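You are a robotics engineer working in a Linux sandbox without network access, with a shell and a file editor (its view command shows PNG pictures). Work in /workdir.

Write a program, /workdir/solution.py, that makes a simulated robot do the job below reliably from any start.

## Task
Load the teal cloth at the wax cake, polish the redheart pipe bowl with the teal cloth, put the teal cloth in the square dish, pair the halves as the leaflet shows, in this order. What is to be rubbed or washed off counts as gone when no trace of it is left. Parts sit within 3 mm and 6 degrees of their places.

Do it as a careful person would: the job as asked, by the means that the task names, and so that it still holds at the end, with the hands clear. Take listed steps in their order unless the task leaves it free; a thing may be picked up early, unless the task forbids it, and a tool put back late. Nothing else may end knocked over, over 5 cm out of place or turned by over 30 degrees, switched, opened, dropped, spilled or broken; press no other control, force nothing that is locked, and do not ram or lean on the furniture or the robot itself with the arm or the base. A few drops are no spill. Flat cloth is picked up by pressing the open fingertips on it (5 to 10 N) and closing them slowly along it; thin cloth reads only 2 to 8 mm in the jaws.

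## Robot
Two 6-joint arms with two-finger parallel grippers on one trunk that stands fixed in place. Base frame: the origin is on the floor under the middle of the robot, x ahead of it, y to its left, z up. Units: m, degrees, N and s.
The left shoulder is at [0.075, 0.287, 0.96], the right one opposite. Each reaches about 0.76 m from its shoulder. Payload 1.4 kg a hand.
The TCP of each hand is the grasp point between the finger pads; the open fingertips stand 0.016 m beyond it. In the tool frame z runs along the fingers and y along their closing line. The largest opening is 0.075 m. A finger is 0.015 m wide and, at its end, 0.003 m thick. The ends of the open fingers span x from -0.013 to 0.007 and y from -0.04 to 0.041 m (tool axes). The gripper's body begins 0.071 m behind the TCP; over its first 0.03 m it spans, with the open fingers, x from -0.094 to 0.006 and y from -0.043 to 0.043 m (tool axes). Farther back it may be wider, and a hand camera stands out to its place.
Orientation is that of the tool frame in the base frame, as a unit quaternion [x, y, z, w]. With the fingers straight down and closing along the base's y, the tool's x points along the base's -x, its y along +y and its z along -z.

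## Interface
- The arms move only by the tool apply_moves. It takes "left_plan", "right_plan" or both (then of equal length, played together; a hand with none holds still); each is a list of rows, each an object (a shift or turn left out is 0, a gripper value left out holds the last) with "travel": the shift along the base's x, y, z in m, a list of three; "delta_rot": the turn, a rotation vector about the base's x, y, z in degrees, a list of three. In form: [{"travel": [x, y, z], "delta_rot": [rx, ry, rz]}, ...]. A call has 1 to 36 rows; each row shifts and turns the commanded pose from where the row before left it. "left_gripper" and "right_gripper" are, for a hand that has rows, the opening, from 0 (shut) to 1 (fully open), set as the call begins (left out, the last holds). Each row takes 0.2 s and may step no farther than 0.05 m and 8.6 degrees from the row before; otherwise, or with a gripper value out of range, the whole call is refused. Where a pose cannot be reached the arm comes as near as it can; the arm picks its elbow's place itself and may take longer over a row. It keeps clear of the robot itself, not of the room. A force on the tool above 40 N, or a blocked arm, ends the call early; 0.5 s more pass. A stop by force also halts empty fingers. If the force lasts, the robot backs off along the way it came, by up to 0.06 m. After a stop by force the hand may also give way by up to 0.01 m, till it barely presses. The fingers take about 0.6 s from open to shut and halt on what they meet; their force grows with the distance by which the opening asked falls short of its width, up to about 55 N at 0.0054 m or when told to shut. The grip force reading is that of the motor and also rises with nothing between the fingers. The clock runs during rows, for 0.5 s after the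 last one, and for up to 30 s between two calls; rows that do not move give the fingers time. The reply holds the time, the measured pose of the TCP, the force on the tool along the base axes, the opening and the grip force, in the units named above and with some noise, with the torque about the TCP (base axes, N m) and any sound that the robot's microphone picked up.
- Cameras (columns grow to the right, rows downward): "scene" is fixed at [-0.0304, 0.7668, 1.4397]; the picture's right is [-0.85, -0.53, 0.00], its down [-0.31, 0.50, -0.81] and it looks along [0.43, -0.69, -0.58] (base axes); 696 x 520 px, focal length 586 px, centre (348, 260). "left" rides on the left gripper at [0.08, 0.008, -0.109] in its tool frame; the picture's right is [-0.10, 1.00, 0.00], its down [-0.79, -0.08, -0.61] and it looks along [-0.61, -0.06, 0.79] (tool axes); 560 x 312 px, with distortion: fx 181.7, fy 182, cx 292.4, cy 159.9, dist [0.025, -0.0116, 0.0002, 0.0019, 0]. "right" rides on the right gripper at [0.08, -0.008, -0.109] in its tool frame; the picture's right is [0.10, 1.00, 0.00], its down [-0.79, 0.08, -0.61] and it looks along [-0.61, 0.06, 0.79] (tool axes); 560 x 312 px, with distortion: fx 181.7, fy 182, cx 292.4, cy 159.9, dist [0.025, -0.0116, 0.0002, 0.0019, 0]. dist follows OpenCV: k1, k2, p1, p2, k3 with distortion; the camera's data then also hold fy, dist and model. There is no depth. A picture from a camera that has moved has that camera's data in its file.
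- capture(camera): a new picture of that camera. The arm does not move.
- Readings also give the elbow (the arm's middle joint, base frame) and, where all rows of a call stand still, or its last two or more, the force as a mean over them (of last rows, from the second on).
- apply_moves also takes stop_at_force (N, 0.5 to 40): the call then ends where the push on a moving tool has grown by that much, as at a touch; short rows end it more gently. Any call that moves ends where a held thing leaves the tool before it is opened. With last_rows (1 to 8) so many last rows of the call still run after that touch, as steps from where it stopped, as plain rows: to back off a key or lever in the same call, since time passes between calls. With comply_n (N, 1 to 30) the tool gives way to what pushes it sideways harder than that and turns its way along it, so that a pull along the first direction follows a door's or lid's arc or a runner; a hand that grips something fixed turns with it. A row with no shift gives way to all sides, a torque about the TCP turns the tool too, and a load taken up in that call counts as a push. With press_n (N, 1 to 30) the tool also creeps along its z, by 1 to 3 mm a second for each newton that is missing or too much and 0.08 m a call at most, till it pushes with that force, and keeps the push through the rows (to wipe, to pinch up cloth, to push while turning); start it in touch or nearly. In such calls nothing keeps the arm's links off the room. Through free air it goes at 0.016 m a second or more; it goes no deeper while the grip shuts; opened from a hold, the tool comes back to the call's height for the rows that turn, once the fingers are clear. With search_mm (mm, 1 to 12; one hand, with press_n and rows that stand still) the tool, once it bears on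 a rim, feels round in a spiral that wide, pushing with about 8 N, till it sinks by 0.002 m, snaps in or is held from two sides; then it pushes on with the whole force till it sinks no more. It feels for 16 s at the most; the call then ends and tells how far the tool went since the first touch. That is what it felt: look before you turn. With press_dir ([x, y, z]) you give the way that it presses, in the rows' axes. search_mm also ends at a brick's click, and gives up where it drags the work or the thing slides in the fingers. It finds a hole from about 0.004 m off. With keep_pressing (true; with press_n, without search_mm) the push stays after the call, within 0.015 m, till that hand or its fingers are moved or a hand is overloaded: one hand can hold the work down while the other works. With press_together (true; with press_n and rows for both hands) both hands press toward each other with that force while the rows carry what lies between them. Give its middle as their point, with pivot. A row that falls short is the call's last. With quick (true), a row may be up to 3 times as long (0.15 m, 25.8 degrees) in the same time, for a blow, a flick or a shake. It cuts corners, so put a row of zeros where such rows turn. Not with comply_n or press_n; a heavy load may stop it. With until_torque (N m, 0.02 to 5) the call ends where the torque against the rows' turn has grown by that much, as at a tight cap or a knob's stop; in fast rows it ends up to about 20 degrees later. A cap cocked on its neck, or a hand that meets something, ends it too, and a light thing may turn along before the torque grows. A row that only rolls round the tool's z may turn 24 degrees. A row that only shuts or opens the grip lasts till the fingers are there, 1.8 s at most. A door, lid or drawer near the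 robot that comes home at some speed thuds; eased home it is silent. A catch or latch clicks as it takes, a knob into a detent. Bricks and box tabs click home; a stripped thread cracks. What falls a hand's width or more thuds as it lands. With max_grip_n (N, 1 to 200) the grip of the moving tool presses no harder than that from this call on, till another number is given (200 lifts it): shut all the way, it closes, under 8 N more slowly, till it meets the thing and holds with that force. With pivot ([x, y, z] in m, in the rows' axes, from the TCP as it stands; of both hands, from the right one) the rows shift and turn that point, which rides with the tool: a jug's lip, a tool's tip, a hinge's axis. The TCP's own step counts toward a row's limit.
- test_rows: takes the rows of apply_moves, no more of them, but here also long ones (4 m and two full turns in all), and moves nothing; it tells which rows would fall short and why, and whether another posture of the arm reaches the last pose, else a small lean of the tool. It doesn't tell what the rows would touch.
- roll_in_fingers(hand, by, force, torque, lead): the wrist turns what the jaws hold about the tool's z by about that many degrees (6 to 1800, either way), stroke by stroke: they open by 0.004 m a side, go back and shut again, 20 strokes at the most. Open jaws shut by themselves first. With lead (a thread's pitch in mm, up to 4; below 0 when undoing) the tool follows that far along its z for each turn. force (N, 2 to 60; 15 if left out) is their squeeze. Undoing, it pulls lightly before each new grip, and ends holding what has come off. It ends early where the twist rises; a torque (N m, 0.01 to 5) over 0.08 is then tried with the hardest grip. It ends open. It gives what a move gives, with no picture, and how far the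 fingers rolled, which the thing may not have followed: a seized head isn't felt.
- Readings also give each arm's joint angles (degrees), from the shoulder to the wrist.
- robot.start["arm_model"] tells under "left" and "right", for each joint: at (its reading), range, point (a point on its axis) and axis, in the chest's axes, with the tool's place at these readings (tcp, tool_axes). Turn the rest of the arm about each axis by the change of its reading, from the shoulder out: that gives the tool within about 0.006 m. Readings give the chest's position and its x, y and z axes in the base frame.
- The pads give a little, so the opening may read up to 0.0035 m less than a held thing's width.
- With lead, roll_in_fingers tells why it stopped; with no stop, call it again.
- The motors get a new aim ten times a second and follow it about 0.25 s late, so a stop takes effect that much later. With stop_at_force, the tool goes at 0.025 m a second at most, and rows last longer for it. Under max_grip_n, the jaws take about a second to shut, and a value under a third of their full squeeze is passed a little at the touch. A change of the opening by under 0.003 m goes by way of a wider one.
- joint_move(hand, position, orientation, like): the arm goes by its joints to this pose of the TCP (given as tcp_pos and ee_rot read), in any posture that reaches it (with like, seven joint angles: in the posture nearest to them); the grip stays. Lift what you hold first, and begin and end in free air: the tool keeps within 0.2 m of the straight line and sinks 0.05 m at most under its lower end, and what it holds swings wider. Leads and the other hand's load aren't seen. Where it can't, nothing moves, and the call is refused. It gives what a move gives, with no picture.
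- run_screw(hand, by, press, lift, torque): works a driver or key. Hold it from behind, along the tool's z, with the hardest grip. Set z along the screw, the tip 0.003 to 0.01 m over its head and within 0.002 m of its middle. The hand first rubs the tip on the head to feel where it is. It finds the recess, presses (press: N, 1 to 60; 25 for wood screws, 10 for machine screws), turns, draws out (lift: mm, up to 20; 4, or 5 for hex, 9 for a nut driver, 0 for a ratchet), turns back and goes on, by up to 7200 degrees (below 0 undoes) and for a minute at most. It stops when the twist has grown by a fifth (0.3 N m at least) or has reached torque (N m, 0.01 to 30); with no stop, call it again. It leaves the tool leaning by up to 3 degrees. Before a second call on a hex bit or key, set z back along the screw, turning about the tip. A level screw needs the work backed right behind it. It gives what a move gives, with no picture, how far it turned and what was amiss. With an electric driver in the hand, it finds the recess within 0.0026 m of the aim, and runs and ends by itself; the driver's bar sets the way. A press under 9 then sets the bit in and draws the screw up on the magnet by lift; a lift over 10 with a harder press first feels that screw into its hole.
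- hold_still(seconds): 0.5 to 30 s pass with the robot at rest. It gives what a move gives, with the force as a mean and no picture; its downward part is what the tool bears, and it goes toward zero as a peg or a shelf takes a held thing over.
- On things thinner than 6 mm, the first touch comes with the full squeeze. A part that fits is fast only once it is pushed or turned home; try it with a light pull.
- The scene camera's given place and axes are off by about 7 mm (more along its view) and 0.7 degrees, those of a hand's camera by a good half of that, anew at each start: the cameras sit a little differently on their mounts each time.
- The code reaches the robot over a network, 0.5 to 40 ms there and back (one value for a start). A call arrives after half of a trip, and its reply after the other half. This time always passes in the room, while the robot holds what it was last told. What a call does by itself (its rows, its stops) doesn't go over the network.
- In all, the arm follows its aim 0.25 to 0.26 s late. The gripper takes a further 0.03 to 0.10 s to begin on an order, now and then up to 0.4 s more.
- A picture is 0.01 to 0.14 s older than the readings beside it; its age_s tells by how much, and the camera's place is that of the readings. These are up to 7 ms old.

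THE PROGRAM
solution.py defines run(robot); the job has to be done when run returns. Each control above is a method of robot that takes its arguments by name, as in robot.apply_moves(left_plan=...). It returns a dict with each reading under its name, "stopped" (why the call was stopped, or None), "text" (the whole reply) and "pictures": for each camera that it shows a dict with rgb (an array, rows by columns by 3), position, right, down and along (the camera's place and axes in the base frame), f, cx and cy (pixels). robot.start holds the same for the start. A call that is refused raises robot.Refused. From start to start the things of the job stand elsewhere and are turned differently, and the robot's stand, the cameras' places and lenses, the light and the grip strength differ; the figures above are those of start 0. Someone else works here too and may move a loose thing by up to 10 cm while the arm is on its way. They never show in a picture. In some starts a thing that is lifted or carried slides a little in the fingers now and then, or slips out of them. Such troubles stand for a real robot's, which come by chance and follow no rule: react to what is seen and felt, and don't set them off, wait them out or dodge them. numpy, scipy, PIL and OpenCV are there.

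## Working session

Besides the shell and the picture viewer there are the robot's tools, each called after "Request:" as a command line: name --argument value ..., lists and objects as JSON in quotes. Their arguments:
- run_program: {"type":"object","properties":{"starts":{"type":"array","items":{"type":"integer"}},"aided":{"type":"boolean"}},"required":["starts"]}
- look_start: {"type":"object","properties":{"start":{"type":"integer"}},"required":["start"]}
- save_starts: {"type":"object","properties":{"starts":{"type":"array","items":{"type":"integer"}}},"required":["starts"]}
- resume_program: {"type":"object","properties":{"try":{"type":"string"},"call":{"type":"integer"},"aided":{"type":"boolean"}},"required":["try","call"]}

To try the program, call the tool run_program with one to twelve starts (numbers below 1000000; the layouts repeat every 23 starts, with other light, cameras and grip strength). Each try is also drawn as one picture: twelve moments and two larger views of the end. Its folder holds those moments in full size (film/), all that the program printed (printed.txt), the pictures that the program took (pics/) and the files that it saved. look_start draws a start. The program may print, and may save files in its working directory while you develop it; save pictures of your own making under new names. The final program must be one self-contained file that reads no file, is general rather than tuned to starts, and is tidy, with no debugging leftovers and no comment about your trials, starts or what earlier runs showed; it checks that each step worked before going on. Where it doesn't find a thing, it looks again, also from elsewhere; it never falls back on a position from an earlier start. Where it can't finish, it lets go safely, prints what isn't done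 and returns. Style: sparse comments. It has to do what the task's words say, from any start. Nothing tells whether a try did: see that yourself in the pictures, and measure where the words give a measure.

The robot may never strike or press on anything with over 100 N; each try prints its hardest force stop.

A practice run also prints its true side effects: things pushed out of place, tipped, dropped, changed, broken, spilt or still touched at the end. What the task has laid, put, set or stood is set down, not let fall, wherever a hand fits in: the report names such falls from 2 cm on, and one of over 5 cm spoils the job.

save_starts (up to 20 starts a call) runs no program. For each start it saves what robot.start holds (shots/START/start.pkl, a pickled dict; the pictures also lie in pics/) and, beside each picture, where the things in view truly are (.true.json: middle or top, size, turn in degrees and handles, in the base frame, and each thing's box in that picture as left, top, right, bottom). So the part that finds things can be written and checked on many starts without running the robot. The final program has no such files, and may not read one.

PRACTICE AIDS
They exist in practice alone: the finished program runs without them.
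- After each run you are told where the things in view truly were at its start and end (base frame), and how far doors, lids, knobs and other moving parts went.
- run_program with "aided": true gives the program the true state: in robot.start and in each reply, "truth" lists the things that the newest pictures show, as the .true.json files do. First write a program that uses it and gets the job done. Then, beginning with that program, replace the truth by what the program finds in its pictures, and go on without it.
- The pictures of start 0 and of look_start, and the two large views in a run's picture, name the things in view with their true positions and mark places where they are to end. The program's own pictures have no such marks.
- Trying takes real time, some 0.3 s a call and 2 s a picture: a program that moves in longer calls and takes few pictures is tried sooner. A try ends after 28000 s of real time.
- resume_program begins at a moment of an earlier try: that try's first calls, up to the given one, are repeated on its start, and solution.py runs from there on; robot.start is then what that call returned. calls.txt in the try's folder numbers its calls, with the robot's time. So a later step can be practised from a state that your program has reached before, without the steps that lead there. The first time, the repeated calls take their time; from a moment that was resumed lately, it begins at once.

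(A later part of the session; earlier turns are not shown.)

```bash
cd /workdir && cat src/f_plan.py
```

```text
from e_world import *

PAD = np.array([(0.007, 0, -0.05), (0.007, 0, 0.016), (-0.008, 0, 0.016), (-0.013, 0, 0.01), (-0.03, 0, -0.012)])
PICK_GAP, RACK_GAP, DIP = 0.052, 0.038, 6
LEAFLET = (shift(0.07) @ pose(ry(18)) @ shift(0.02, 0, 0.14), np.array([0.02, 0.2, 0.14]))
PLATFORM = (shift(0, 0, 0.86), np.array([0.19, 0.5, 0.08]))


Grasp = namedtuple('Grasp', 'T gap width cost')
Leg = namedtuple('Leg', 'arm grasp place last cost')


def grasp(kind, azimuth, tilt, back=0., up=0., aside=0., gap=PICK_GAP, on_studs=False):
    """The tool's pose on a part: low on its sides and as near its middle as the studs allow, or on its ends or studs."""
    R = aim(azimuth, tilt)
    edge = np.vstack([np.linspace(a, b, 25) for a, b in zip(PAD, PAD[1:])]) @ R.T
    z = (0.0035 if kind == 'stem' else 0.009) + up - edge[:, 2].min()
    cost = 250 * back + 250 * up + 0.05 * max(-tilt, 0) + 150 * (PICK_GAP - gap)
    if azimuth % 180:
        return Grasp(pose(R, (0, -(R @ (0, 0, 0.009))[1] - back * R[1, 2], z)), gap + LENGTH - WIDTH - 0.004, LENGTH, cost + 2)
    if on_studs:
        return Grasp(pose(R, STUD[kind] - R @ (0.002, 0, 0.011) + (0, aside, 0.001)), gap + 0.008, WIDTH + 0.008, cost + 8)
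    places = np.arange(-0.05, 0.02, 0.0005)
    free = norm(edge + np.outer(places, (1, 0, 0))[:, None] + (0, 0, z) - STUD[kind]).min(1) > STUD_RADIUS + 0.004
    x = min(places[free.argmin() - 1] - 0.001, -(R @ TIP)[0])
    return Grasp(pose(R, (x - back, aside, z)), gap, WIDTH, cost)


def plain_grasps(kind):
    return [grasp(kind, a, t) for a in (0, 180) for t in (-12, -4, 4, 12, 20, 27, 33, 38, 42, 45, 48, 50, 52)]


def awkward_grasps(kind):
    """For parts that lie far out or close beside something."""
    ways = [dict(back=b, up=u) for b in (0, 0.006, 0.012) for u in (0, 0.004, 0.009) if kind == 'bowl' or b < 0.01 and u < 0.005]
    ways += [dict(on_studs=True)]
    openings = [{}, dict(gap=0.04)] + [dict(gap=0.038, aside=y) for y in (-0.0035, 0.0035)]
    return [grasp(kind, a, t, **way, **opening) for a in ((0, 180, 90, -90) if kind == 'bowl' else (0, 180))
            for t in (4, 20, 27, 33, 38, 42, 45, 48, 51, 54, 56, 58) for way in ways for opening in openings]


def turning_grasps(kind):
    """Grasps from all round, on the sides or the ends, each with as much of the pads on the wood as its depth allows."""
    shape, block, grasps = SHAPES[kind], np.eye(3) if kind == 'bowl' else ry(-SLOPE), []
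    finger = Solid(np.vstack([PAD + (0, y, 0) for y in (-1, 1)]))
    pad = np.array([(x, y, z) for x in (-0.007, -0.003, 0.001, 0.005) for y in (-1, 1) for z in (0.014, 0.01, 0.006, 0.002)])
    asides = np.arange(-0.016, 0.0161, 0.001)
    for across, width in ((0, WIDTH), (180, WIDTH), (90, LENGTH), (-90, LENGTH)):
        for R in block @ rz(across) @ ry(np.arange(0, 360, 8)):
            for depth in (-0.012, -0.006, 0., 0.006):
                T = pose(R, shape.middle + (np.outer(asides, (1, 0, 0)) + (0, 0, depth - TIP[2])) @ R.T)
                share = ramp(shape.solids[0].distance(apply(T, pad * (1, width / 2 - 0.003, 1))), 0.0005, -0.0025).reshape(-1, 4, 2, 4).mean((1, 3)).min(1)
                on_stud = (width == WIDTH) & (finger.distance(apply(inv(T), [STUD[kind]]))[:, 0] < STUD_RADIUS + 0.003)
                cost = 12 * (1 - share) ** 2 + 120 * np.hypot(asides, depth) + 99 * on_stud
                if cost.min() < 8:
                    grasps.append(Grasp(T[cost.argmin()], max(PICK_GAP, width + 0.022), width, cost.min()))
    return grasps


def tips_at(R, point):
    return pose(R, point) @ shift(*-TIP)


def nips(kind):
    """The fingertips on the two nearest corners, not quite square to them: enough to draw a part over the table."""
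    points, grasps = SHAPES[kind].solids[0].points, []
    tops = points[points[:, 2] > 0.004]
    for side, skew in product((0, 180, 90, -90), (0, -10, 10, -20, 20, -30, 30)):
        corners = tops[np.argsort(tops @ rz(side)[:, 0])[:2]] @ rz(side + skew)
        for tilt, overlap, below in product((30, 40, 46, 50, 53, 55, 57, 59, 61), (0.007, 0.011, 0.016), (0.003, 0.007)):
            point = (corners[:, 0].max() + overlap, corners[:, 1].mean(), max(corners[:, 2].min() - below, 0.0075))
            cost = 0.004 * skew ** 2 + 350 * (0.016 - overlap) + 300 * (0.007 - below)
            grasps.append(Grasp(tips_at(aim(side + skew, tilt), rz(side + skew) @ point), OPEN if side % 180 else 0.06, None, cost))
    return grasps


GRASPS = {kind: (plain_grasps(kind), awkward_grasps(kind), turning_grasps(kind)) for kind in STUD}
NIPS = {kind: nips(kind) for kind in STUD}


def box_distance(P, T, half):
    return norm(np.maximum(np.abs(apply(inv(T), P)) - half, 0))


class Planner:
    """Chooses hands and grasps, and places on the table where a part is put down to be taken anew."""

    def __init__(self, world, skip=()):
        self.world = world
        bodies = [world.rack] + [b for n, b in world.things.items() if n not in skip]
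        self.boxes = [(b.T @ T, half) for b in bodies for T, half in b.shape.boxes] + [PLATFORM]
        self.foreign = cKDTree(np.vstack([world.CELLS[world.covered > world.bare, :2], [(9, 9)]]))

    def crowding(self, T, balls):
        """A cost that grows as the hand nears things; those only guessed at are never ruled out."""
        P, radius = apply(T, balls[..., :3]), balls[..., 3]
        height = P[..., 2] - radius - TABLE
        sure = np.where(radius > 0.01, 2.5 * height, np.where(height > 0.001, 1., height))
        guessed = box_distance(P, self.world.rack.T @ LEAFLET[0], LEAFLET[1]) - radius
        low = (height < 0.065) | (P[..., 0] < 0.23)
        sure[low] = np.minimum(sure[low], np.min([box_distance(P[low], *b) for b in self.boxes], 0) - radius[low])
        low = height < 0.04
        beside = self.foreign.query(P[low][:, :2], distance_upper_bound=0.06)[0] - radius[low]
        guessed[low] = np.minimum(guessed[low], np.maximum(beside, height[low] - 0.028))
        sure, guessed = sure.min(-1), guessed.min(-1)
        return np.where(sure > -0.0015, 7 * ramp(sure, 0.014, 0) ** 2 + 12 * ramp(sure, 0.004, -0.0015)
                        + 16 * ramp(guessed, 0.01, -0.012) ** 2, np.inf)

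    def cost(self, arm, T, gaps):
        """The cost of tool poses, each with its opening."""
        q = arm.joints(T)
        room = joint_room(q)
        cost, fine = np.full(room.shape, np.inf), (room > 0) & (T[..., 2, 2] < -0.3)
        if fine.any():
            gaps, index = np.unique(np.broadcast_to(gaps, room.shape)[fine], return_inverse=True)
            balls = np.array([hand_balls(gap, arm.side) for gap in gaps])[index]
            cost[fine] = 5 * ramp(room[fine], 22, 0) ** 2 + 2.5 * ramp(q[fine][:, 2], BENT + 14, BENT - 10) + self.crowding(T[fine], balls)
        return cost

    def costs(self, grasps, places, gap=None):
        """For each place of a part, the cost of each hand with each grasp."""
        places, tools, gaps = np.reshape(places, (-1, 1, 4, 4)), np.array([g.T for g in grasps]), gap or [g.gap for g in grasps]
        return np.block([[self.cost(arm, places[k:k + 50] @ tools, gaps) + (np.inf if arm.held else 0) for arm in self.world.arms]
                         for k in range(0, len(places), 50)])

    def pick_costs(self, grasps, start):
        """As costs, but shy of the poses that have failed before."""
        T, cost = start @ np.array([g.T for g in grasps]), self.costs(grasps, start).reshape(2, -1)
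        for arm, failed in self.world.mishaps:
            apart = between(T, failed)
            cost[self.world.arms.index(arm)] += 6 * ramp(norm(apart[:, :3]), 0.015, 0.005) * ramp(norm(apart[:, 3:]), 9, 2)
        return cost + [g.cost for g in grasps]

    def free_room(self, P):
        """How far points on the table lie from anything but bare table."""
        world = self.world
        unknown = cKDTree(world.CELLS[world.covered >= world.bare, :2])
        return np.min([box_distance(P, *b) for b in self.boxes] + [unknown.query(P[:, :2])[0] + 0.015], 0)

    def spots(self, count=14):
        P = self.world.CELLS
        P = P[(P[:, 0] > 0.265) & (P[:, 0] < 0.54) & (P[:, 1] > -0.36) & (P[:, 1] < 0.42)]
        room = self.free_room(P)
        worth, chosen = np.where(room > 0.04, np.minimum(room, 0.075) - 0.06 * np.abs(P[:, 1]), -1), []
        while len(chosen) < count and worth.max() > 0:
            chosen.append(worth.argmax())
            worth[norm(P - P[chosen[-1]]) < 0.055] = -1
        return P[chosen], 3 * ramp(room[chosen], 0.07, 0.04)

    def staging(self, rests=(np.eye(4),), count=14, step=15):
        """Poses for a part on the free spots, turned all ways, with the cost of each."""
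        P, cost = self.spots(count)
        places = on_table(P[:, :1], P[:, 1:2], np.arange(0, 360, step))[:, :, None] @ np.array(rests)
        return places.reshape(-1, 4, 4), np.repeat(cost, places[0].size // 16)

    def cheapest(self, grasps, start, goals, table, staging):
        """The first leg of the cheapest way to any goal; the table prices each goal for each hand and grasp."""
        leg = 10 + np.tile([g.cost for g in grasps], 2)
        first = 10 + self.pick_costs(grasps, start).ravel()
        places, ahead = goals, table.min(0)
        if (first + ahead).min() > 20 + ahead.min():
            stages, extra = staging()
            middle, places = self.costs(grasps, stages), np.concatenate([goals, stages])
            for _ in range(3):
                table = np.vstack([table[:len(goals)], middle + (extra + (middle + leg + ahead).min(1))[:, None]])
                ahead = table.min(0)
        k = (first + ahead).argmin()
        best = table[:, k].argmin()
        return Leg(self.world.arms[k // len(grasps)], grasps[k % len(grasps)], places[best], best < len(goals), (first + ahead)[k])

    def route(self, kind, start, goals, goal_costs):
        if not upright(start):
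            return self.route_upright(kind, start)
        grasps, awkward, _ = GRASPS[kind]
        cost = self.pick_costs(awkward, start).min(0)
        grasps = grasps + [awkward[k] for k in np.argsort(cost)[:14] if np.isfinite(cost[k])]
        return self.cheapest(grasps, start, goals, goal_costs(grasps), self.staging)

    def route_upright(self, kind, start):
        """Each leg turns a fallen part by a quarter at most. The last may leave it on an edge, from which it tips upright."""
        tips = np.array([(0, 0, 0)] + [s * a * np.eye(3)[k] for s in (1, -1) for a in (12, 24) for k in (0, 1)])
        lows = (SHAPES[kind].corners @ turn(tips)[:, 2].T).min(0)
        goals, extra = self.staging(pose(turn(tips), -np.outer(lows, UP)), 5, 30)
        grasps = GRASPS[kind][2]
        table = self.costs(grasps, goals) + (extra + np.resize(0.2 * norm(tips), len(goals)))[:, None]
        leg = self.cheapest(grasps, start, goals, table, lambda: self.staging(RESTS[kind][1:], 5, 30))
        return leg._replace(last=False, cost=leg.cost / 2)

    def route_home(self, kind, start, home):
        """A stem may come down slightly nose-up where the arm is too short otherwise."""
        def prices(grasps):
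            if kind == 'stem':
                costs = [self.costs(grasps, home @ pose(ry(-a), (0, 0, 0.0004 * a)), RACK_GAP) + 0.8 * a for a in (0, 3, 6, 9)]
            else:
                costs = [np.maximum(*[self.costs(grasps, home @ T, RACK_GAP) for T in (np.eye(4), pose(ry(DIP), (-0.004, 0, 0.006)))])]
            return np.where(np.tile([g.width == WIDTH for g in grasps], 2), np.min(costs, 0), np.inf)
        return self.route(kind, start, home[None], prices)

    def ways_in(self, kind, part):
        """Free shifts of a part over the table, each with the cost of grasping it afterwards."""
        ways = np.vstack([ring(length, 16) for length in (0.03, 0.055, 0.08)])
        swept = np.vstack(part.pieces()) + np.linspace(0, 1, 9)[:, None, None, None] * ways[:, None]
        room = np.min([box_distance(swept, *b) for b in self.boxes], 0).min(-1)
        ways = ways[(room[1:] > np.minimum(room[0], 0.007)).all(0)]
        if not len(ways):
            raise Trouble('a part is hemmed in')
        reach = np.min([norm((part.middle + ways)[:, :2] - (0.06, 0.3 * side)) for side in (1, -1)], 0)
        later = self.costs(GRASPS[kind][0 if upright(part.T) else 2], pose(p=ways) @ part.T).min(1)
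        return ways, np.minimum(later, 20) + 100 * np.maximum(reach, 0.62) + 30 * norm(ways)

    def pull(self, kind, part):
        """A hand, a nip and the shift to make with it, or None."""
        ways, worth = self.ways_in(kind, part)
        cost, options = self.pick_costs(NIPS[kind], part.T), []
        for k, j in zip(*np.unravel_index(np.argsort(cost, None)[:12], cost.shape)):
            arm, nip = self.world.arms[k], NIPS[kind][j]
            total = cost[k, j] + worth + np.max([self.cost(arm, pose(p=s * ways) @ part.T @ nip.T, nip.gap) for s in (0.3, 0.6, 1)], 0)
            options.append((total.min(), arm, nip, ways[total.argmin()]))
        best = min(options, key=lambda option: option[0])
        return best[1:] if upright(part.T) and best[0] < worth.min() + 60 else None

    def drag(self, kind, part):
        """A hand, its pose with the shut tips on top of a part, and the shift to make with it."""
        solid, (ways, worth) = part.shape.solids[0], self.ways_in(kind, part)
        worth += 150 * (part.pieces()[0][:, 2].max() - TABLE - 0.02) * np.abs(ways @ part.T[:3, 1]) / norm(ways)
        along = np.array([0.004, 0.012] if kind == 'bowl' else [-0.0155, -0.012, -0.006, 0.002, 0.01])
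        points = apply(part.T, part.shape.middle + np.outer(along, (1, 0, 0)))
        planes = solid.planes @ inv(part.T)
        planes = planes[planes[:, 2] > 0.2]
        points[:, 2] = (-(points[:, :2] @ planes[:, :2].T + planes[:, 3]) / planes[:, 2]).min(1)
        veer, tilt, roll = np.meshgrid((-20, -12, -5, 0, 5, 12, 20), (10, 25, 38, 46, 52, 56, 62), np.arange(-105, 106, 15))
        # Leaning far over, the fingers touch with their smooth backs instead of their pads.
        awkward, options = np.tile((0.03 * np.abs(roll) + 0.05 * tilt + 20 * (tilt > 57)).ravel(), len(along)), []
        for arm in (arm for arm in self.world.arms if not arm.held):
            azimuth = np.degrees(np.arctan2(part.middle[1] - 0.3 * arm.side, part.middle[0] - 0.06))
            R = (aim(azimuth + veer, tilt) @ rz(roll)).reshape(-1, 3, 3)
            T = tips_at(R, points[:, None] + 0.003 * UP).reshape(-1, 4, 4)
            balls = hand_balls(0, arm.side)[8:]
            own = (solid.distance(apply(inv(part.T) @ T, balls[:, :3])) - balls[:, 3]).min(1)
            cost = self.cost(arm, T, 0) + 20 * ramp(own, 0.002, -0.002) + awkward
            cost += 100 * norm(apply(T, [TIP])[:, 0, :2] - part.middle[:2])
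            for k in np.argsort(cost)[:8]:
                total = cost[k] + worth + np.maximum(*[self.cost(arm, pose(p=s * ways) @ T[k], 0) for s in (0.5, 1)])
                options.append((total.min(), arm, inv(part.T) @ T[k], ways[total.argmin()]))
        best = min(options, key=lambda option: option[0])
        if not np.isfinite(best[0]):
            raise Trouble('a part is out of reach')
        return best[1:]
```

```bash
cd /workdir && cat src/g_hands.py
```

```text
from f_plan import *

GRIP = 40
WIGGLE = np.outer([0.6, 0.9, -1.2, -1.6, 1.6, 2., -1., 0.], np.eye(6)[4])
SURVEY = ((0.42, -25, 0.93, 32), (0.53, -28, 0.88, 35), (0.52, -8, 0.88, 35), (0.40, 15, 0.89, 15),
          (0.26, -5, 0.90, 5), (0.27, -55, 0.90, 5), (0.40, -50, 0.90, 20))


def polar(side, radius, outward, z, tilt):
    """A pose by its distance from the shoulder and its angle away from the robot's middle."""
    R = rz(side * outward)
    return pose(aim(side * outward, tilt), (0.06, 0.3 * side, z) + radius * R[:, 0])


def parked(side):
    return pose(aim(0, 10), (0.27, 0.38 * side, 0.93))


def hover(T):
    return shift(*(0.055 * UP - 0.03 * T[:3, 2] * (1, 1, 0))) @ T


class Hands(World):
    """Looking, picking up and setting down."""

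    def park(self, arm):
        if norm(arm.T[:3, 3] - parked(arm.side)[:3, 3]) > 0.05:
            arm.travel(parked(arm.side))

    def move(self, arm, T, height=CRUISE, **options):
        """Sends one hand somewhere, with the other out of its way."""
        if not self.other(arm).steadying:
            self.park(self.other(arm))
        arm.travel(T, height, **options)

    def begin(self):
        """Finds the rack, which anchors everything else, and looks over the table with both hands."""
        racks = [self.overview(self.robot.start['pictures']['scene'])]
        for arm in self.arms:
            arm.jump(ik(arm.side, parked(arm.side)))
        for outward in (45, 15, -30):
            if max(rack.merit for rack in racks) < 0.7:
                for arm in self.arms:
                    arm.travel(polar(arm.side, 0.22, outward, 0.95, 10))
                racks.append(self.overview(self.robot.capture(camera='scene')['pictures']['scene']))
        for arm in self.arms:
            if max(rack.merit for rack in racks) < 0.5:
                self.move(arm, polar(arm.side, *SURVEY[0]))
                racks.append(self.overview(self.robot.capture(camera=arm.name)['pictures'][arm.name]))
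        rack = max(racks, key=lambda rack: rack.merit)
        trace('rack', rack.T[:3, 3] * 1e3, [round(r.merit, 2) for r in racks])  # dev
        if rack.merit < 0.45:
            raise Trouble('the rack was not found')
        self.rack = rack.moved(cov=spread(0.01, 0.01))
        for arm in self.arms:
            mounted = False
            for place in SURVEY:
                self.move(arm, polar(arm.side, *place))
                mounted = mounted or self.find_mount(arm)
                view = self.look(arm)
                trace(arm.name, 'survey', mounted, view.rack, view.score)  # dev

    def viewpoint(self, arm, point, veer=0):
        """A pose from which the hand's camera sees a point of the table just below the fingers."""
        azimuth = np.degrees(np.arctan2(point[1] - 0.3 * arm.side, point[0] - 0.06)) + veer
        tilts = np.arange(5., 48, 3)
        R = aim(azimuth, tilts)
        eye = np.r_[point[:2], TABLE + (0.22 if arm.held else 0.18)] - np.outer(0.17 * np.tan(np.radians(tilts + 20)), rz(azimuth)[:, 0])
        poses = pose(R, eye - R @ arm.mount[:3, 3])
        balls = hand_balls(OPEN, arm.side)
        fine = (joint_room(arm.joints(poses)) > 8) & (box_distance(apply(poses, balls[:, :3]), *PLATFORM) > balls[:, 3] + 0.02).all(-1)
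        return poses[fine.argmax()] if fine.any() else None

    def look_at(self, point, focus, veer=0):
        for arm in sorted(self.arms, key=lambda a: (a.held is not None, -a.side * point[1])):
            T = self.viewpoint(arm, point, veer)
            if T is not None and not arm.steadying:
                self.move(arm, T, opening=None if arm.held else OPEN)
                return self.look(arm, focus)

    def sight(self, arm, name):
        return name in self.look(arm, [name]).fresh

    def lose(self, name):
        if name in self.things:
            self.things[name].trust = min(self.things[name].trust, 0.2)
        raise Trouble(f'the {name} is not where it was')

    def knows(self, name):
        return name in self.things and self.things[name].trust > 0.5

    def find(self, name):
        """A thing whose place is unsure is looked for round where it last was, then all over the table."""
        near = zip([0, 0, *ring(0.09, 4)], (0, 35, 0, 0, 0, 0)) if name in self.last_seen else ()
        points = [(self.last_seen[name] + d, veer) for d, veer in near]
        points += [(np.array([x, y, TABLE]), 0) for y in (-0.2, -0.4, 0., 0.2, 0.4) for x in (0.33, 0.5, 0.7)]
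        for point, veer in points:
            if self.knows(name):
                break
            trace('seeking', name, point * 1e3)  # dev
            view = self.look_at(point, [name], veer)
            for at in self.strays(view, name)[:2] if view and name in self.fallen else ():
                if not self.knows(name):
                    views = [self.look_at(at, (), veer) for veer in (-45, 0, 45)]
                    self.recognise(name, at, [v for v in views if v] or [view])
        if not self.knows(name):
            self.upset(name)
            raise Trouble(f'the {name} was not found')
        return self.things[name]

    def upset(self, name):
        """From now on it is in doubt on which side a part lies."""
        if name in PARTS:
            self.things.pop(name, None)
            self.last_seen.setdefault(name, self.rack.middle)
            self.fallen.add(name)

    def check_unmoved(self, name, planned):
        moved = between(planned, self.things[name].T)
        if norm(moved[:3]) > 0.012 or norm(moved[3:]) > 12:
            raise Trouble(f'the {name} has moved')

    def hover_over(self, arm, name, T):
        """Brings the hand over its pose T on a part, and makes sure that the part is still there."""
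        planned = self.things[name].T
        self.move(arm, hover(planned @ T), opening=OPEN)
        if not self.sight(arm, name):
            self.lose(name)
        self.check_unmoved(name, planned)
        return planned

    def reach_for(self, arm, name, grasp):
        """Brings the open fingers round a part in steps, with a look after each."""
        planned, roomy = self.hover_over(arm, name, grasp.T), grasp.gap >= PICK_GAP
        self.mishaps.append((arm, self.things[name].T @ grasp.T))
        for height in (0.028, 0.) if roomy else (0.028, 0.014, 0.):
            arm.go(shift(z=height) @ self.things[name].T @ grasp.T, 0.012, opening=grasp.gap)
            for _ in range(3):
                seen = self.sight(arm, name)
                if not seen and height > 0.02 and self.things[name].trust < 0.4:
                    self.lose(name)
                self.check_unmoved(name, planned)
                goal = shift(z=height) @ self.things[name].T @ grasp.T
                trace('reach', height, seen, self.things[name].merit, arm.miss(goal, TIP))  # dev
                across = 2.2 if roomy else 0.9
                if arm.settle(goal, TIP, (across, across, 4 if height else 1.8), 2.5, 5) == 0 or roomy:
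                    break
        if norm(arm.miss(goal, TIP)[:3]) > 0.005:
            raise Trouble(f'the fingers did not get round the {name}')

    def take_hold(self, arm, name, grasp):
        self.reach_for(arm, name, grasp)
        arm.grip(0, GRIP)
        trace('shut', arm.gap * 1e3)  # dev
        if grasp.width == WIDTH and 0.005 < arm.gap - WIDTH < 0.01:
            arm.grip(arm.gap + 0.01)
            away = self.things[name].T[:3, :3] @ ((apply(grasp.T, TIP) - STUD[name.split()[1]]) * (1, 0, 1))
            away[2] = max(away[2], 0)
            clear = shift(*0.0045 * away / norm(away)) @ arm.T
            arm.go(clear, 0.003)
            arm.settle(clear, TIP, (1.5, 1.5, 1.8), 3, 2)
            arm.grip(0, GRIP)
            trace('shut again', arm.gap * 1e3, arm.miss(clear, TIP))  # dev
        if abs(arm.gap - grasp.width) > 0.003:
            raise Trouble(f'the grip on the {name} is not square')
        self.mishaps.pop()

    def pick(self, arm, name, grasp):
        self.take_hold(arm, name, grasp)
        self.sight(arm, name)
        part = self.things.pop(name)
        T = inv(arm.T) @ part.T
        trace('in hand', between(inv(grasp.T), T))  # dev
        T[:3, :3] = turn(np.degrees(np.cross(T[:3, :3] @ grasp.T[:3, 1], (0, 1, 0)))) @ T[:3, :3]
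        T[1, 3] -= apply(T, part.shape.middle)[1]
        arm.held = Body(part.shape, T, material=part.material)
        arm.held.name, arm.held.rest, arm.held.width = name, rest_of(name.split()[1], part.T), arm.gap

    def watch(self, arm, focus=()):
        """A look with something in the hand."""
        if not self.still_holds(arm):
            raise Trouble(f'the {arm.held.name} slipped out of the fingers')
        return self.look(arm, focus)

    def carry(self, arm, place):
        self.move(arm, place @ inv(arm.held.T))
        self.watch(arm, [arm.held.name])

    def bring(self, arm, place, step=0.01, **options):
        arm.go(place @ inv(arm.held.T), step, **options)
        self.watch(arm)

    def off(self, arm, place):
        """How the held part lies in the frame of its place."""
        return between(np.eye(4), inv(place) @ arm.T @ arm.held.T)

    def height_over(self, arm, place):
        return apply(inv(place) @ arm.T @ arm.held.T, arm.held.shape.corners)[:, 2].min()

    def release(self, arm, T, gap):
        """Lets go of a part that rests at T, and lifts the hand off it."""
        held, arm.held = arm.held, None
        self.things[held.name] = part = held.moved(T, 4 * FLAT)
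        self.last_seen[held.name] = part.middle
        part.trust = 0.8
        arm.relax(rest=4, opening=gap)
        arm.go(shift(z=0.03) @ arm.T, 0.012)
        return self.look(arm, [held.name])

    def put_down(self, arm, place, gap):
        name = arm.held.name
        self.carry(arm, shift(z=0.035) @ place)
        self.bring(arm, shift(z=0.006) @ place)
        for _ in range(2):
            height = self.height_over(arm, shift(z=TABLE))
            trace('down', self.off(arm, place), height * 1e3)  # dev
            if height < 0.0012:
                break
            arm.go(shift(z=-height - 0.002) @ arm.T, 0.004, touching=True)
            self.watch(arm)
        self.release(arm, settled(name.split()[1], arm.T @ arm.held.T), gap)
        if name in self.fallen:
            self.upset(name)

    def line_up(self, arm, place, mm, slant=0.):
        """Holds the part at a place in the air, above all true to a line through it with this slant."""
        for _ in range(4):
            trace('over', self.off(arm, place), slant)  # dev
            goal = place @ shift(y=slant * np.clip(self.off(arm, place)[0], -0.003, 0.003))
            if arm.settle(goal @ inv(arm.held.T), arm.held.T[:3, 3], mm, (2, 2, 0.9), 2) == 0:
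                return
            self.watch(arm)

    def steered(self, arm, place, mm, deg, joints):
        """Joint angles that bring the held part nearest to a place, by some joints only."""
        return arm.correction(arm.within_reach(place @ inv(arm.held.T)), arm.held.T[:3, 3], np.sqrt(np.diag(spread(mm, deg))), joints)

    def holding(self, arm, place):
        return arm.joints(arm.within_reach(place @ inv(arm.held.T)))

    def seat_bowl(self, arm, home, aside):
        """The bowl's low end dips into the pocket, slides along it to the rail, and then the high end drops in."""
        def at(x, z, dip, y=0.):
            return home @ pose(ry(dip), (x, y, z))

        self.carry(arm, at(-0.013, 0.035, DIP))
        self.bring(arm, at(-0.009, 0.014, DIP, aside), 0.007)
        self.line_up(arm, at(-0.009, 0.012, DIP, aside), (3, 0.7, 2.5))
        down = [self.steered(arm, at(0, z, DIP, aside), (30, 0.3, 0.3), (3, 30, 0.7), [1, 4, 5]) for z in (0., -0.004)]
        arm.follow(np.vstack([np.linspace(arm.q, down[0], 6)[1:], np.linspace(*down, 8) + WIGGLE]), touching=True, rest=1)
        self.watch(arm)
        trace('dipped', self.off(arm, home), arm.force)  # dev
        if self.off(arm, home)[2] > 0.0068:
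            return False
        ahead = [self.holding(arm, at(*step)) for step in ((0.005, 0., DIP - 2), (0.003, -0.003, 0), (0., -0.006, 0))]
        path = [np.linspace(arm.q, ahead[0], 7)[1:], np.linspace(*ahead[:2], 3)[1:], np.linspace(*ahead[1:], 8) + WIGGLE / 2]
        arm.follow(np.vstack(path), touching=True, rest=1)
        self.watch(arm)
        trace('sunk', self.off(arm, home), arm.force)  # dev
        return apply(inv(home) @ arm.T @ arm.held.T, (-LENGTH / 2, 0, 0))[2] < 0.0035

    def seat_stem(self, arm, home, aside):
        """The stem comes down on the bowl's slope and slides on it to the rail, straight away from the shoulder.

        The arm is stiff in that direction alone, so the stem sets out as far to the side as the slide will take back.
        """
        slant = np.tan(np.radians(self.holding(arm, home)[0] - yaw_of(home)))
        over = home @ shift(-0.006, aside - 0.006 * slant, 0.0045)
        self.carry(arm, home @ shift(-0.016, 0, 0.021))
        self.bring(arm, over @ shift(-0.002, -0.002 * slant, 0.0015), 0.007)
        self.line_up(arm, over, (2.8, 0.7, 2.2), slant)
        down = self.steered(arm, shift(z=-self.height_over(arm, home) - 0.002) @ arm.T @ arm.held.T, (99, 99, 0.3), 99, [1])
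        arm.follow(np.linspace(arm.q, down, 5)[1:], touching=True, rest=1)
        self.watch(arm)
        trace('down', self.off(arm, home), self.height_over(arm, home) * 1e3, arm.force)  # dev
        ahead = self.steered(arm, home @ shift(0.004, 0, -0.001), (0.3, 99, 0.3), (99, 1, 99), [1, 2, 3])
        arm.follow(np.linspace(arm.q, ahead, 7)[1:], touching=True, rest=1)
        trace('force', arm.force)  # dev
        arm.relax(rest=1)
        self.watch(arm)
        off = self.off(arm, home)
        trace('pushed', off, self.height_over(arm, home) * 1e3, arm.force)  # dev
        return off[0] > -0.002 and abs(off[1]) < 0.0014 and abs(off[5]) < 3 and self.height_over(arm, home) < 0.004

    def seat(self, arm, name):
        """Each new try aims off by half of what the last one strayed."""
        home, aside = self.home(name), 0.
        way_in, most = (self.seat_bowl, 0.001) if 'bowl' in name else (self.seat_stem, 0.0025)
        for _ in range(4):
            if way_in(arm, home, aside):
                break
            aside = np.clip(aside - 0.5 * self.off(arm, home)[1], -most, most)
        else:
            raise Trouble(f'the {name} does not go into its place')
        if not self.examine(self.release(arm, home, RACK_GAP), name):
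            self.inspect(name)

    def inspect(self, name):
        """Looks at a part's place in the rack from several sides until it shows the part there."""
        point = apply(self.home(name), describe(name)[0].middle)
        for veer in (0, 25, -25):
            view = self.look_at(point, [name], veer)
            if view and self.examine(view, name):
                return
        raise Trouble(f'the {name} is not in its place')

    def lies_at(self, name, place, within):
        """Whether a part lies at the place that belongs to another, or to itself."""
        return name in self.things and norm((self.things[name].middle - self.home(place)[:3, 3])[:2]) < within

    def pull(self, name, arm, nip, way):
        self.reach_for(arm, name, nip)
        arm.grip(0, 15)
        trace('nipped', arm.gap * 1e3)  # dev
        if arm.gap > 0.018:
            self.mishaps.pop()
            arm.go(shift(*way + 0.003 * UP) @ arm.T, 0.006)
        arm.relax(rest=4, opening=nip.gap)

    def drag(self, name, arm, poke, way):
        planned = self.hover_over(arm, name, poke)
        for height in (0.02, 0.007):
            arm.go(shift(z=height) @ self.things[name].T @ poke, 0.01, opening=0, max_grip_n=GRIP)
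            self.sight(arm, name)
            self.check_unmoved(name, planned)
            T = self.things[name].T @ poke
            arm.settle(shift(z=height) @ T, TIP, (2, 2, 3), 4)
        T, pull = arm.within_reach(shift(z=-0.003) @ T), 1.5 * way / norm(way)
        path = [arm.lean(arm.joints(arm.within_reach(shift(z=z) @ T)), -push * UP, TIP) for z, push in ((0.005, 0), (0.002, 0), (0, 1), (0, 2), (0, 3))]
        path += [arm.lean(arm.joints(shift(*s * way) @ T), pull - 3 * UP, TIP) for s in np.linspace(0, 1, int(norm(way) / 0.005))]
        arm.follow(path, touching=True, rest=1)
        trace('dragged', arm.miss(shift(*way) @ T, TIP), arm.force)  # dev

    def draw_in(self, name):
        """Draws a part nearer: by its corners if the fingers get round them, else with the shut tips on top of it."""
        planner, kind, part = Planner(self, [name]), name.split()[1], self.things[name]
        pull = planner.pull(kind, part)
        arm, hold, way = pull or planner.drag(kind, part)
        trace('DRAG', name, bool(pull), arm.name, way * 1e3, apply(hold.T if pull else hold, TIP) * 1e3, [round(x) for x in arm.joints(part.T @ (hold.T if pull else hold))], true(name))  # dev
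        (self.pull if pull else self.drag)(name, arm, hold, way)
        part = self.things[name]
        part.T, part.trust = shift(*way) @ part.T, 0.3
        self.last_seen[name] = part.middle
        arm.go(hover(arm.T), 0.012)
        arm.grip(OPEN)
        self.sight(arm, name)

    def move_part(self, name, route, finish):
        """Follows a route leg by leg, planning anew each time the part lies on the table."""
        for _ in range(9):
            leg = route(self.find(name).T)
            trace('LEG', name, leg.arm.name, leg.last, leg.cost, 'tilt', np.degrees(np.arccos(-leg.grasp.T[2, 2])), 'gap', leg.grasp.gap * 1e3, leg.place[:2, 3] * 1e3, yaw_of(leg.place))  # dev
            if leg.cost > 45 and off_rack(self.rack, self.things[name]) > 0:
                self.draw_in(name)
                continue
            if not np.isfinite(leg.cost):
                raise Trouble(f'no hand can get at the {name}')
            self.pick(leg.arm, name, leg.grasp)
            if leg.last:
                return finish(leg)
            self.put_down(leg.arm, leg.place, leg.grasp.gap)
        raise Trouble(f'the {name} did not get to its place')

    def route_home(self, name, start):
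        return Planner(self, [name, name.replace('stem', 'bowl')]).route_home(name.split()[1], start, self.home(name))

    def pair(self, name):
        self.move_part(name, lambda T: self.route_home(name, T), lambda leg: self.seat(leg.arm, name))
        trace('DONE', name, true(name))  # dev

    def recover(self):
        """Back to empty hands above the table; the cloth alone stays in its hand."""
        for arm in (self.right, self.left):
            held, arm.steadying = arm.held, False
            if held and not self.still_holds(arm):
                self.last_seen[held.name], arm.held = arm.T[:3, 3], None
                self.upset(held.name)
            if not arm.held and arm.lowest(arm.T) < 0.05 and arm.gap > 0.01:
                arm.relax(rest=3, opening=max(arm.gap + 0.008, RACK_GAP))
            arm.rise(CRUISE, 0.012)
        for arm in self.arms:
            if arm.held and arm.held.shape.solids:
                self.set_aside(arm)

    def still_holds(self, arm):
        return abs(arm.gap - arm.held.width) < 0.01 if arm.held.shape.solids else arm.gap > 0.0012

    def set_aside(self, arm):
        planner = Planner(self)
        places, extra = planner.staging([arm.held.rest])
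        cost = planner.cost(arm, places @ inv(arm.held.T), PICK_GAP) + extra + 10 * norm(places[:, :3, 3] - arm.T[:3, 3])
        self.put_down(arm, places[cost.argmin()], arm.gap + 0.016)
```

```bash
cd /workdir && cat src/h_job.py src/hooks.py dev.py tr.sh seat.sh
```

```text
from g_hands import *

BOWL = 'redheart bowl'
PINCH_GAP, PRESS = 0.045, 4
HANGING = Shape([], outline(rectangle((-0.04, 0.04), (-0.015, 0.015), 0.035), UP))
HOLD = grasp('bowl', 0, 45, back=0.011)
RUB = pose(ry(20) @ aim(90, 5), (0.004, 0, 0.003)) @ shift(*-TIP)


class Job(Hands):
    """The steps of the task. The right hand works the cloth while the left one steadies the bowl."""

    def __init__(self, robot):
        super().__init__(robot)
        self.waxed, self.hazy, self.trouble = False, None, None

    def easiest(self, arm, point, azimuths, gap, skip, turn_cost=0.):
        """The most upright comfortable pose with the fingertips at a point."""
        azimuth, tilt = np.meshgrid(azimuths, np.arange(4, 42, 3))
        poses = tips_at(aim(azimuth, tilt), point)
        cost = Planner(self, skip).cost(arm, poses, gap) + 0.1 * tilt + turn_cost
        if not np.isfinite(cost.min()):
            raise Trouble(f'the {arm.name} hand cannot get at the {skip[0]}')
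        return poses.reshape(-1, 4, 4)[cost.argmin()]

    def beside(self, arm, T):
        """Above a pose and to the side nearer the arm, so that the hanging cloth hides nothing there."""
        poses = shift(z=0.07) @ T @ pose(p=[(0, -0.06, 0), (0, 0.06, 0)])
        return poses[norm(poses[:, :2, 3] - (0.3, 0.3 * arm.side)).argmin()]

    def take_cloth(self):
        arm = self.right
        cloth, skew = self.find('cloth'), np.tile([0, -12, 12, -25, 25], 2)
        T = self.easiest(arm, cloth.middle, yaw_of(cloth.T) + np.repeat([0, 180], 5) + skew, PINCH_GAP, ['cloth'], 0.12 * np.abs(skew))
        self.move(arm, shift(z=0.035) @ hover(T), opening=OPEN)
        self.look(arm, ['cloth'])
        if self.things['cloth'].trust < 0.5 or norm(self.things['cloth'].middle - cloth.middle) > 0.015:
            raise Trouble('the cloth has moved')
        T = shift(*self.things['cloth'].middle - cloth.middle) @ T
        arm.go(shift(z=0.025) @ T, 0.015, opening=PINCH_GAP)
        view = self.look(arm)
        if view.sample(view.maps['teal'], view.project(apply(T, TIP) + ring(0.012, 8))).mean() < 0.5:
            self.lose('cloth')
        arm.go(shift(z=0.007) @ T, 0.008)
        arm.settle(shift(z=0.005) @ T, TIP, (3, 3, 3), 4)
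        arm.go(shift(z=-0.014) @ T, 0.005, touching=True)
        arm.send(rest=10, opening=0, max_grip_n=7)
        arm.send(rest=3, opening=0, max_grip_n=200)
        trace('pinch', arm.gap * 1e3, 'tilt', np.degrees(np.arccos(-T[2, 2])), arm.force, arm.miss(T, TIP))  # dev
        self.things.pop('cloth')
        arm.held = Body(HANGING, shift(*TIP))
        arm.held.name = 'cloth'
        arm.go(shift(z=0.07) @ T, 0.01)
        self.watch(arm)

    def scrub(self, arm, face, T, reach, edge, rounds):
        """Presses the cloth on a face and moves it to and fro along the face's x; gives the distance that it slid.

        The arm is soft, so it also leans into each stroke, by as much as the last strokes fell short.
        """
        along, across, normal = face[:3, :3].T
        arm.go(shift(*0.012 * normal) @ T, 0.01)
        arm.settle(shift(*0.012 * normal) @ T, TIP, 3, 4, 2)
        drive, aside, way, at, distance = {1: 1.2, -1: 1.5}, 0., -1, 0., 0.
        path = [arm.lean(arm.joints(shift(*z * normal) @ T), -push * normal, TIP) for z, push in ((0.007, 0), (0.003, 0), (0, 1), (0, 2.5), (0, PRESS))]
        for lap in range(rounds):
            for _ in range(1 if lap < 4 else 3):
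                for s, share in ((-0.6, 0.7), (0., 1), (0.6, 1), (1, 1), (1, 1)):
                    q = arm.joints(shift(*way * s * reach * along) @ T)
                    path.append(arm.lean(q, way * share * drive[way] * along + aside * across - PRESS * normal, TIP))
                way = -way
            arm.follow(path, touching=True)
            x, y, z = -arm.miss(T, TIP)[:3] @ face[:3, :3]
            trace('scrub', np.array([x, y, z]) * 1e3, drive[-way], aside, arm.force, arm.gap * 1e3)  # dev
            if z < -0.007 or abs(x) > edge or not self.still_holds(arm):
                break
            drive[-way] = np.clip(drive[-way] + 130 * (reach + way * x), 0, 2 * PRESS)
            aside = np.clip(aside - 70 * y, -2, 2)
            distance, at, path = distance + abs(x - at) * (1 if lap < 4 else 3), x, []
        arm.go(shift(*0.04 * normal) @ T, 0.012)
        return distance

    def load_cloth(self):
        arm = self.right
        if not arm.held:
            self.take_cloth()
        wax = self.find('wax')
        top = apply(wax.T, (0, 0, 0.032))
        T = self.easiest(arm, top, yaw_of(wax.T) + np.arange(0, 360, 15), 0.004, ['wax'])
        self.move(arm, self.beside(arm, T), 0.045)
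        if 'wax' not in self.watch(arm, ['wax']).fresh:
            self.lose('wax')
        if norm(self.things['wax'].middle - wax.middle) > 0.015:
            raise Trouble('the wax has moved')
        T = shift(*self.things['wax'].middle - wax.middle) @ T
        arm.go(shift(z=0.04) @ T, 0.015)
        if self.scrub(arm, wax.T @ pose(rz(90)), T, 0.02, 0.036, 6) < 0.1:
            self.lose('wax')
        self.watch(arm)
        self.waxed = True

    def bench_costs(self, planner, places):
        cost = planner.cost(self.left, places @ HOLD.T, HOLD.gap) + planner.cost(self.right, places @ SEAT @ RUB, 0.004)
        return cost + 20 * ramp(norm(places[..., :3, 3] - self.things['wax'].middle), 0.19, 0.1)

    def bench_bowl(self):
        """Sees to it that the bowl lies where one hand can hold it and the other rub it."""
        def benches():
            planner = Planner(self, [BOWL])
            places, extra = planner.staging()
            cost = extra + self.bench_costs(planner, places)
            best = np.argsort(cost)[:25]
            return planner, places[best], cost[best]

        def route(start):
            planner, places, cost = benches()
            return planner.route('bowl', start, places, lambda grasps: planner.costs(grasps, places) + 2 * (cost - cost[0])[:, None])

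        self.find('wax')
        for _ in range(3):
            start = self.find(BOWL).T
            planner, _, cost = benches()
            trace('bench', self.bench_costs(planner, start[None]), cost[0])  # dev
            if upright(start) and self.bench_costs(planner, start[None])[0] < cost[0] + 5:
                return
            if self.right.held and route(start).cost > 45:
                self.lay_cloth_aside()
            self.move_part(BOWL, route, lambda leg: self.put_down(leg.arm, leg.place, leg.grasp.gap))

    def redness(self):
        """The haze greys the bowl; this is its red over its green, as the hand that holds it sees it."""
        view = self.look(self.left, [BOWL])
        inside = cv2.erode(view.cover(self.things[BOWL].pieces()[:1]).astype(np.uint8), np.ones((7, 7))) > 0
        if (inside & ~view.hidden).sum() < 30:
            raise Trouble('the bowl cannot be seen')
        trace('red', np.percentile(view.tint[inside & ~view.hidden, 0], [5, 25, 50, 75, 95]) * 100)  # dev
        return np.median(view.tint[inside & ~view.hidden, 0])

    def rub_bowl(self):
        """Rubs until a whole further round makes the bowl no redder, and gives its redness then."""
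        left, right = self.arms
        self.take_hold(left, BOWL, HOLD)
        left.steadying = True
        reds, rubbed = [self.redness()], 0.
        self.hazy = self.hazy or reds[0]
        face = self.things[BOWL].T @ SEAT
        right.travel(shift(*0.05 * face[:3, 2] + 0.03 * face[:3, 0]) @ face @ RUB, 0.045)
        right.go(shift(*0.035 * face[:3, 2]) @ face @ RUB, 0.015)
        for _ in range(14):
            self.watch(right)
            face = self.things[BOWL].T @ SEAT
            rubbed += self.scrub(right, face, face @ RUB, 0.009, 0.018, 7)
            trace('rubbed', rubbed * 1e3)  # dev
            if rubbed > 0.15:
                reds, rubbed = reds + [self.redness()], 0.
                if len(reds) > 2 and reds[-1] < reds[-2] + 0.025:
                    break
        else:
            raise Trouble('the cloth does not stay on the bowl')
        self.watch(right)
        self.park(right)
        left.steadying = False
        left.relax(rest=4, opening=PICK_GAP)
        left.go(hover(left.T), 0.012)
        self.sight(left, BOWL)
        return reds[-1]

    def polish(self):
        """Where the bowl stops short of a deep red, fresh wax shows whether more haze comes off."""
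        red = 0.
        for _ in range(4):
            self.bench_bowl()
            if not self.waxed or not self.right.held:
                self.load_cloth()
            before, red = red, self.rub_bowl()
            if red > self.hazy + 0.42 or self.hazy + 0.15 < red < before + 0.04:
                return
            self.waxed = False
        raise Trouble('the haze does not come off the bowl')

    def lay_cloth(self, T):
        arm = self.right
        arm.go(shift(z=0.04) @ T, 0.015)
        arm.settle(shift(z=0.04) @ T, TIP, (2, 2, 8), 5)
        arm.go(T, 0.007, touching=True)
        arm.held, self.last_seen['cloth'] = None, apply(T, TIP)
        arm.relax(rest=4, opening=0.03)
        arm.go(shift(z=0.1) @ T, 0.015)

    def lay_cloth_aside(self):
        places, extra = Planner(self).spots()
        place = places[(extra + 8 * norm(places - (0.4, -0.15, TABLE))).argmin()]
        T = self.easiest(self.right, place + 0.008 * UP, np.arange(0, 360, 15), 0.03, ['cloth'])
        self.move(self.right, shift(z=0.09) @ T, 0.045)
        self.lay_cloth(T)

    def put_cloth(self):
        arm = self.right
        if not arm.held and self.cloth_in_dish():
            return
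        if not arm.held:
            self.take_cloth()
        dish = self.find('dish')
        T = self.easiest(arm, apply(dish.T, (0, 0, 0.016)), yaw_of(dish.T) + np.array([90, -90, 0, 180]), 0.03, ['dish'], np.array([0, 0, 4, 4]))
        self.move(arm, shift(z=0.09) @ T, 0.045)
        self.watch(arm, ['dish'])
        if self.things['dish'].trust < 0.5 or norm(self.things['dish'].middle - dish.middle) > 0.015:
            raise Trouble('the dish has moved')
        self.lay_cloth(shift(*self.things['dish'].middle - dish.middle) @ T)
        self.look(arm, ['dish', 'cloth'])
        if not self.cloth_in_dish():
            raise Trouble('the cloth is not in the dish')

    def cloth_in_dish(self):
        cloth, dish = self.find('cloth'), self.find('dish')
        P = np.abs(apply(inv(dish.T), cloth.patch)[:, :2])
        trace('cloth in dish', apply(inv(dish.T), cloth.middle) * 1e3, (P < (0.068, 0.058)).all(1).mean(), true('dish'))  # dev
        return (P < (0.068, 0.058)).all(1).mean() > 0.88

    def next_part(self, left_over, faults):
        """Bowls go before stems and easy parts before hard ones, which leaves more room for those."""
        best, least = None, np.inf
        for name in left_over:
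            bowl = name.replace('stem', 'bowl')
            blocked = any(self.lies_at(other, name, 0.04) for other in left_over if other != name)
            cost = 40 * faults[name] + 35 * ('stem' in name) + 200 * blocked
            if cost < least and faults[name] < 7 and (name == bowl or bowl not in left_over):
                cost += np.clip(self.route_home(name, self.things[name].T).cost - 22, 0, 30) if self.knows(name) else 30
                best, least = (name, cost) if cost < least else (best, least)
        return best

    def pair_all(self):
        """Seats every part, then looks over the whole rack and does again whatever has not stayed in its place."""
        faults = dict.fromkeys(PARTS, 0)
        left_over = sorted(PARTS, key=lambda name: name != BOWL)
        for _ in range(3):
            while left_over:
                name = self.next_part(left_over, faults)
                if name is None:
                    raise Trouble(f'these are not in their places: {", ".join(left_over)}')
                if self.attempt(self.pair, name):
                    left_over.remove(name)
                    continue
                faults[name] += 1
                if faults[name] % 2 == 0 and name in self.things and off_rack(self.rack, self.things[name]) > 0:
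                    self.upset(name)
                bowl = name.replace('stem', 'bowl')
                if faults[name] > 1 and bowl != name and not self.lies_at(name, name, 0.04) and not self.attempt(self.inspect, bowl):
                    left_over.append(bowl)
            stems = [name for name in PARTS if 'stem' in name]
            for y in (-0.07, 0.07):
                view = self.look_at(apply(self.rack.T, (0, y, 0.04)), ())
                stems = [name for name in stems if not (view and vantage(view, self.things[name]) > 0.9 and self.examine(view, name))]
            left_over = [name for name in stems if not self.attempt(self.inspect, name)]
            if not left_over:
                return
        raise Trouble(f'these do not stay in their places: {", ".join(left_over)}')

    def attempt(self, step, *arguments):
        """Tells whether a step worked; after any trouble the hands are cleared first."""
        try:
            step(*arguments)
            return True
        except Trouble as trouble:
            trace('TROUBLE', trouble)  # dev
            self.trouble = trouble
        for _ in range(3):
            try:
                self.recover()
                return False
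            except Trouble as trouble:
                trace('TROUBLE in recovery', trouble)  # dev
                continue
        return False

    def finish(self):
        """Lays down whatever is still held and takes the hands away."""
        self.attempt(self.recover)
        if self.right.held and not self.right.held.shape.solids:
            self.attempt(self.lay_cloth_aside)
        for arm in self.arms:
            self.attempt(self.park, arm)


def run(robot):
    job = Job(robot)
    steps = [(job.begin, 2, 'looking over the table'), (job.polish, 8, 'waxing the cloth and polishing the redheart bowl'),
             (job.put_cloth, 6, 'putting the cloth in the dish'), (job.pair_all, 1, 'pairing the halves')]
    try:
        while steps and any(job.attempt(steps[0][0]) for _ in range(steps[0][1])):
            steps.pop(0)
    except Exception as error:
        trace('ERROR', __import__('traceback').format_exc())  # dev
        job.trouble = error
    job.finish()
    print(f'Not done: {"; ".join(step[2] for step in steps)} ({job.trouble})' if steps else 'Done.')
"""dev-only tracing; the build strips every line that ends in '# dev'"""
import numpy as np, pickle, os
S={'rec':None,'f':None,'n':0}
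def fmt(a):
    if isinstance(a,np.ndarray):
        a=a.astype(float)
        if a.shape==(6,): a=a*[1e3,1e3,1e3,1,1,1]
        return '['+' '.join(f'{x:.1f}' for x in a.ravel())+']'
    return f'{a:.2f}' if isinstance(a,(float,np.floating)) else str(a)
def trace(*a):
    r=S['rec']
    if r is None: return
    if S['f'] is None: S['f']=open('trace.txt','w')
    S['f'].write(f"{len(r.log)-1} p{S['n']} t{r.t:.0f} "+' '.join(fmt(x) for x in a)+'\n'); S['f'].flush()
def snap(w,v,arm):
    r=S['rec']
    if r is None: return
    S['n']+=1
    r.snaps.append(dict(call=len(r.log)-1,T=v.T,arm=arm.name,score=v.score,fresh=set(v.fresh),hidden=np.packbits(v.hidden),rack=w.rack.T,tool=arm.T,mount=arm.mount,
        things={n:(b.T,b.support,b.merit,b.trust) for n,b in w.things.items()},held=arm.held and hasattr(arm.held,'rest') and (arm.held.name,arm.T@arm.held.T,arm.held.merit)))
def true(name):
    r=S['rec']; t=r and r.truth.get({'wax':'wax cake','dish':'square dish'}.get(name,name.replace(' ',' pipe ')))
    if not t: return ''
    c=np.array(r.first['teal cloth']['centre'])+(.130,.108,0)
    return f"TRUE {np.round((np.array(t['centre'])-c)*1e3-(0,0,-2),1).tolist()} {t.get('yaw')} {t.get('tilt','')}"
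def which(robot):
    """dev: the layout number, from the true place of the wax"""
    import truth
    w=[t for t in robot.start['truth'] if t['name']=='wax cake' or 'bowl' in t['name'] and 'centre' in t]
    return min(range(23),key=lambda s:sum(np.abs(np.array(truth.load(s)[0].get(t['name'],t)['centre'])-t['centre']).sum() for t in w))
import pickle, time, os, glob, json, sys
import numpy as np
class Rec:
    """dev-only proxy that logs calls and replies"""
    def __init__(s, robot):
        s.r=robot; s.start=robot.start; s.Refused=robot.Refused; s.log=[('start',{},s.strip(robot.start))]; s.truth={}; s.snaps=[]; s.t=0
        s.note(robot.start); s.first=dict(s.truth)
        import hooks; hooks.S['rec']=s
    def note(s,r):
        for t in r.get('truth',[]):
            if 'centre' in t: s.truth[t['name']]=t
    def strip(s,r):
        r=dict(r); r['pictures']={c:{k:v for k,v in p.items() if k!='rgb'} for c,p in r.get('pictures',{}).items()}
        return r
    def __getattr__(s,name):
        def f(**kw):
            try: r=getattr(s.r,name)(**kw)
            except s.Refused as e:
                s.log.append((name,kw,{'refused':str(e)})); raise
            s.log.append((name,kw,s.strip(r))); s.note(r); s.t=r.get('t',s.t)
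            if len(s.log)%40==0: s.save()
            return r
        return f
    def save(s):
        import gzip
        pickle.dump(s.log,open('log.pkl','wb')); pickle.dump(s.snaps,gzip.open('snaps.pkl.gz','wb',1))
def load(run):
    import cv2
    d=sorted(glob.glob(f'/workdir/runs/{run}') or glob.glob(f'/workdir/runs/{run}*'))[0]
    log=pickle.load(open(d+'/log.pkl','rb'))
    files=sorted(glob.glob(d+'/pics/*.png'),key=lambda f:int(os.path.basename(f).split('_')[0]))
    first=[f for f in files if os.path.basename(f).startswith('000')]; rest=[f for f in files if f not in first]
    k=0
    if len(rest)>2 and [f.split('_')[-1] for f in rest[:3]]==['scene.png','left.png','right.png'] and len(rest)==3+sum(len(r.get('pictures',{})) for _,_,r in log[1:]): first,rest=rest[:3],rest[3:]
    for i,(n,kw,r) in enumerate(log):
        for c,p in r.get('pictures',{}).items():
            if i==0: p['file']=[f for f in first if c in os.path.basename(f)][0] if first else None
            else:
                p['file']=rest[k]; k+=1; assert c in p['file'],(i,c,p['file'])
    return log
def pic(p):
    import cv2
    return dict(p,rgb=cv2.imread(p['file'])[...,::-1].copy())
#!/bin/bash
# tr.sh RUN: short digest of a trace
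grep "TROUBLE\|ERROR\|DRAG\|dragged\|SLID\|seeking\| red \|cloth in\|DONE\|bench" runs/$1/trace.txt | sed 's/TRUE.*//; s/the //g' | cut -c1-${2:-130}
#!/bin/bash
# seat.sh RUN: seating digest
grep " over \| dipped \| sunk \|LEG\| down \| pushed \|DONE\|TROUBLE\|ERROR" runs/$1/trace.txt | awk '{gsub(/[\[\]]/,"")} $4=="LEG"{h=substr($5,1,3) substr($6,1,1) " " substr($7,1,1); n=0; o=""} $4=="over"{n++; o=sprintf("x%s y%s s%s",$5,$6,$11)} $4=="dipped"||($4=="down"&&o!=""){printf "\n%s %s n%d %s | x%s y%s z%s",h,$2,n,o,$5,$6,$7; n=0} $4=="sunk"||$4=="pushed"{printf " | x%s y%s z%s",$5,$6,$7} $4=="DONE"{printf " T %s %s %s",$8,$9,$10} $4=="TROUBLE"||$4=="ERROR"{printf "\n%s",substr($0,1,110)}'; echo
```

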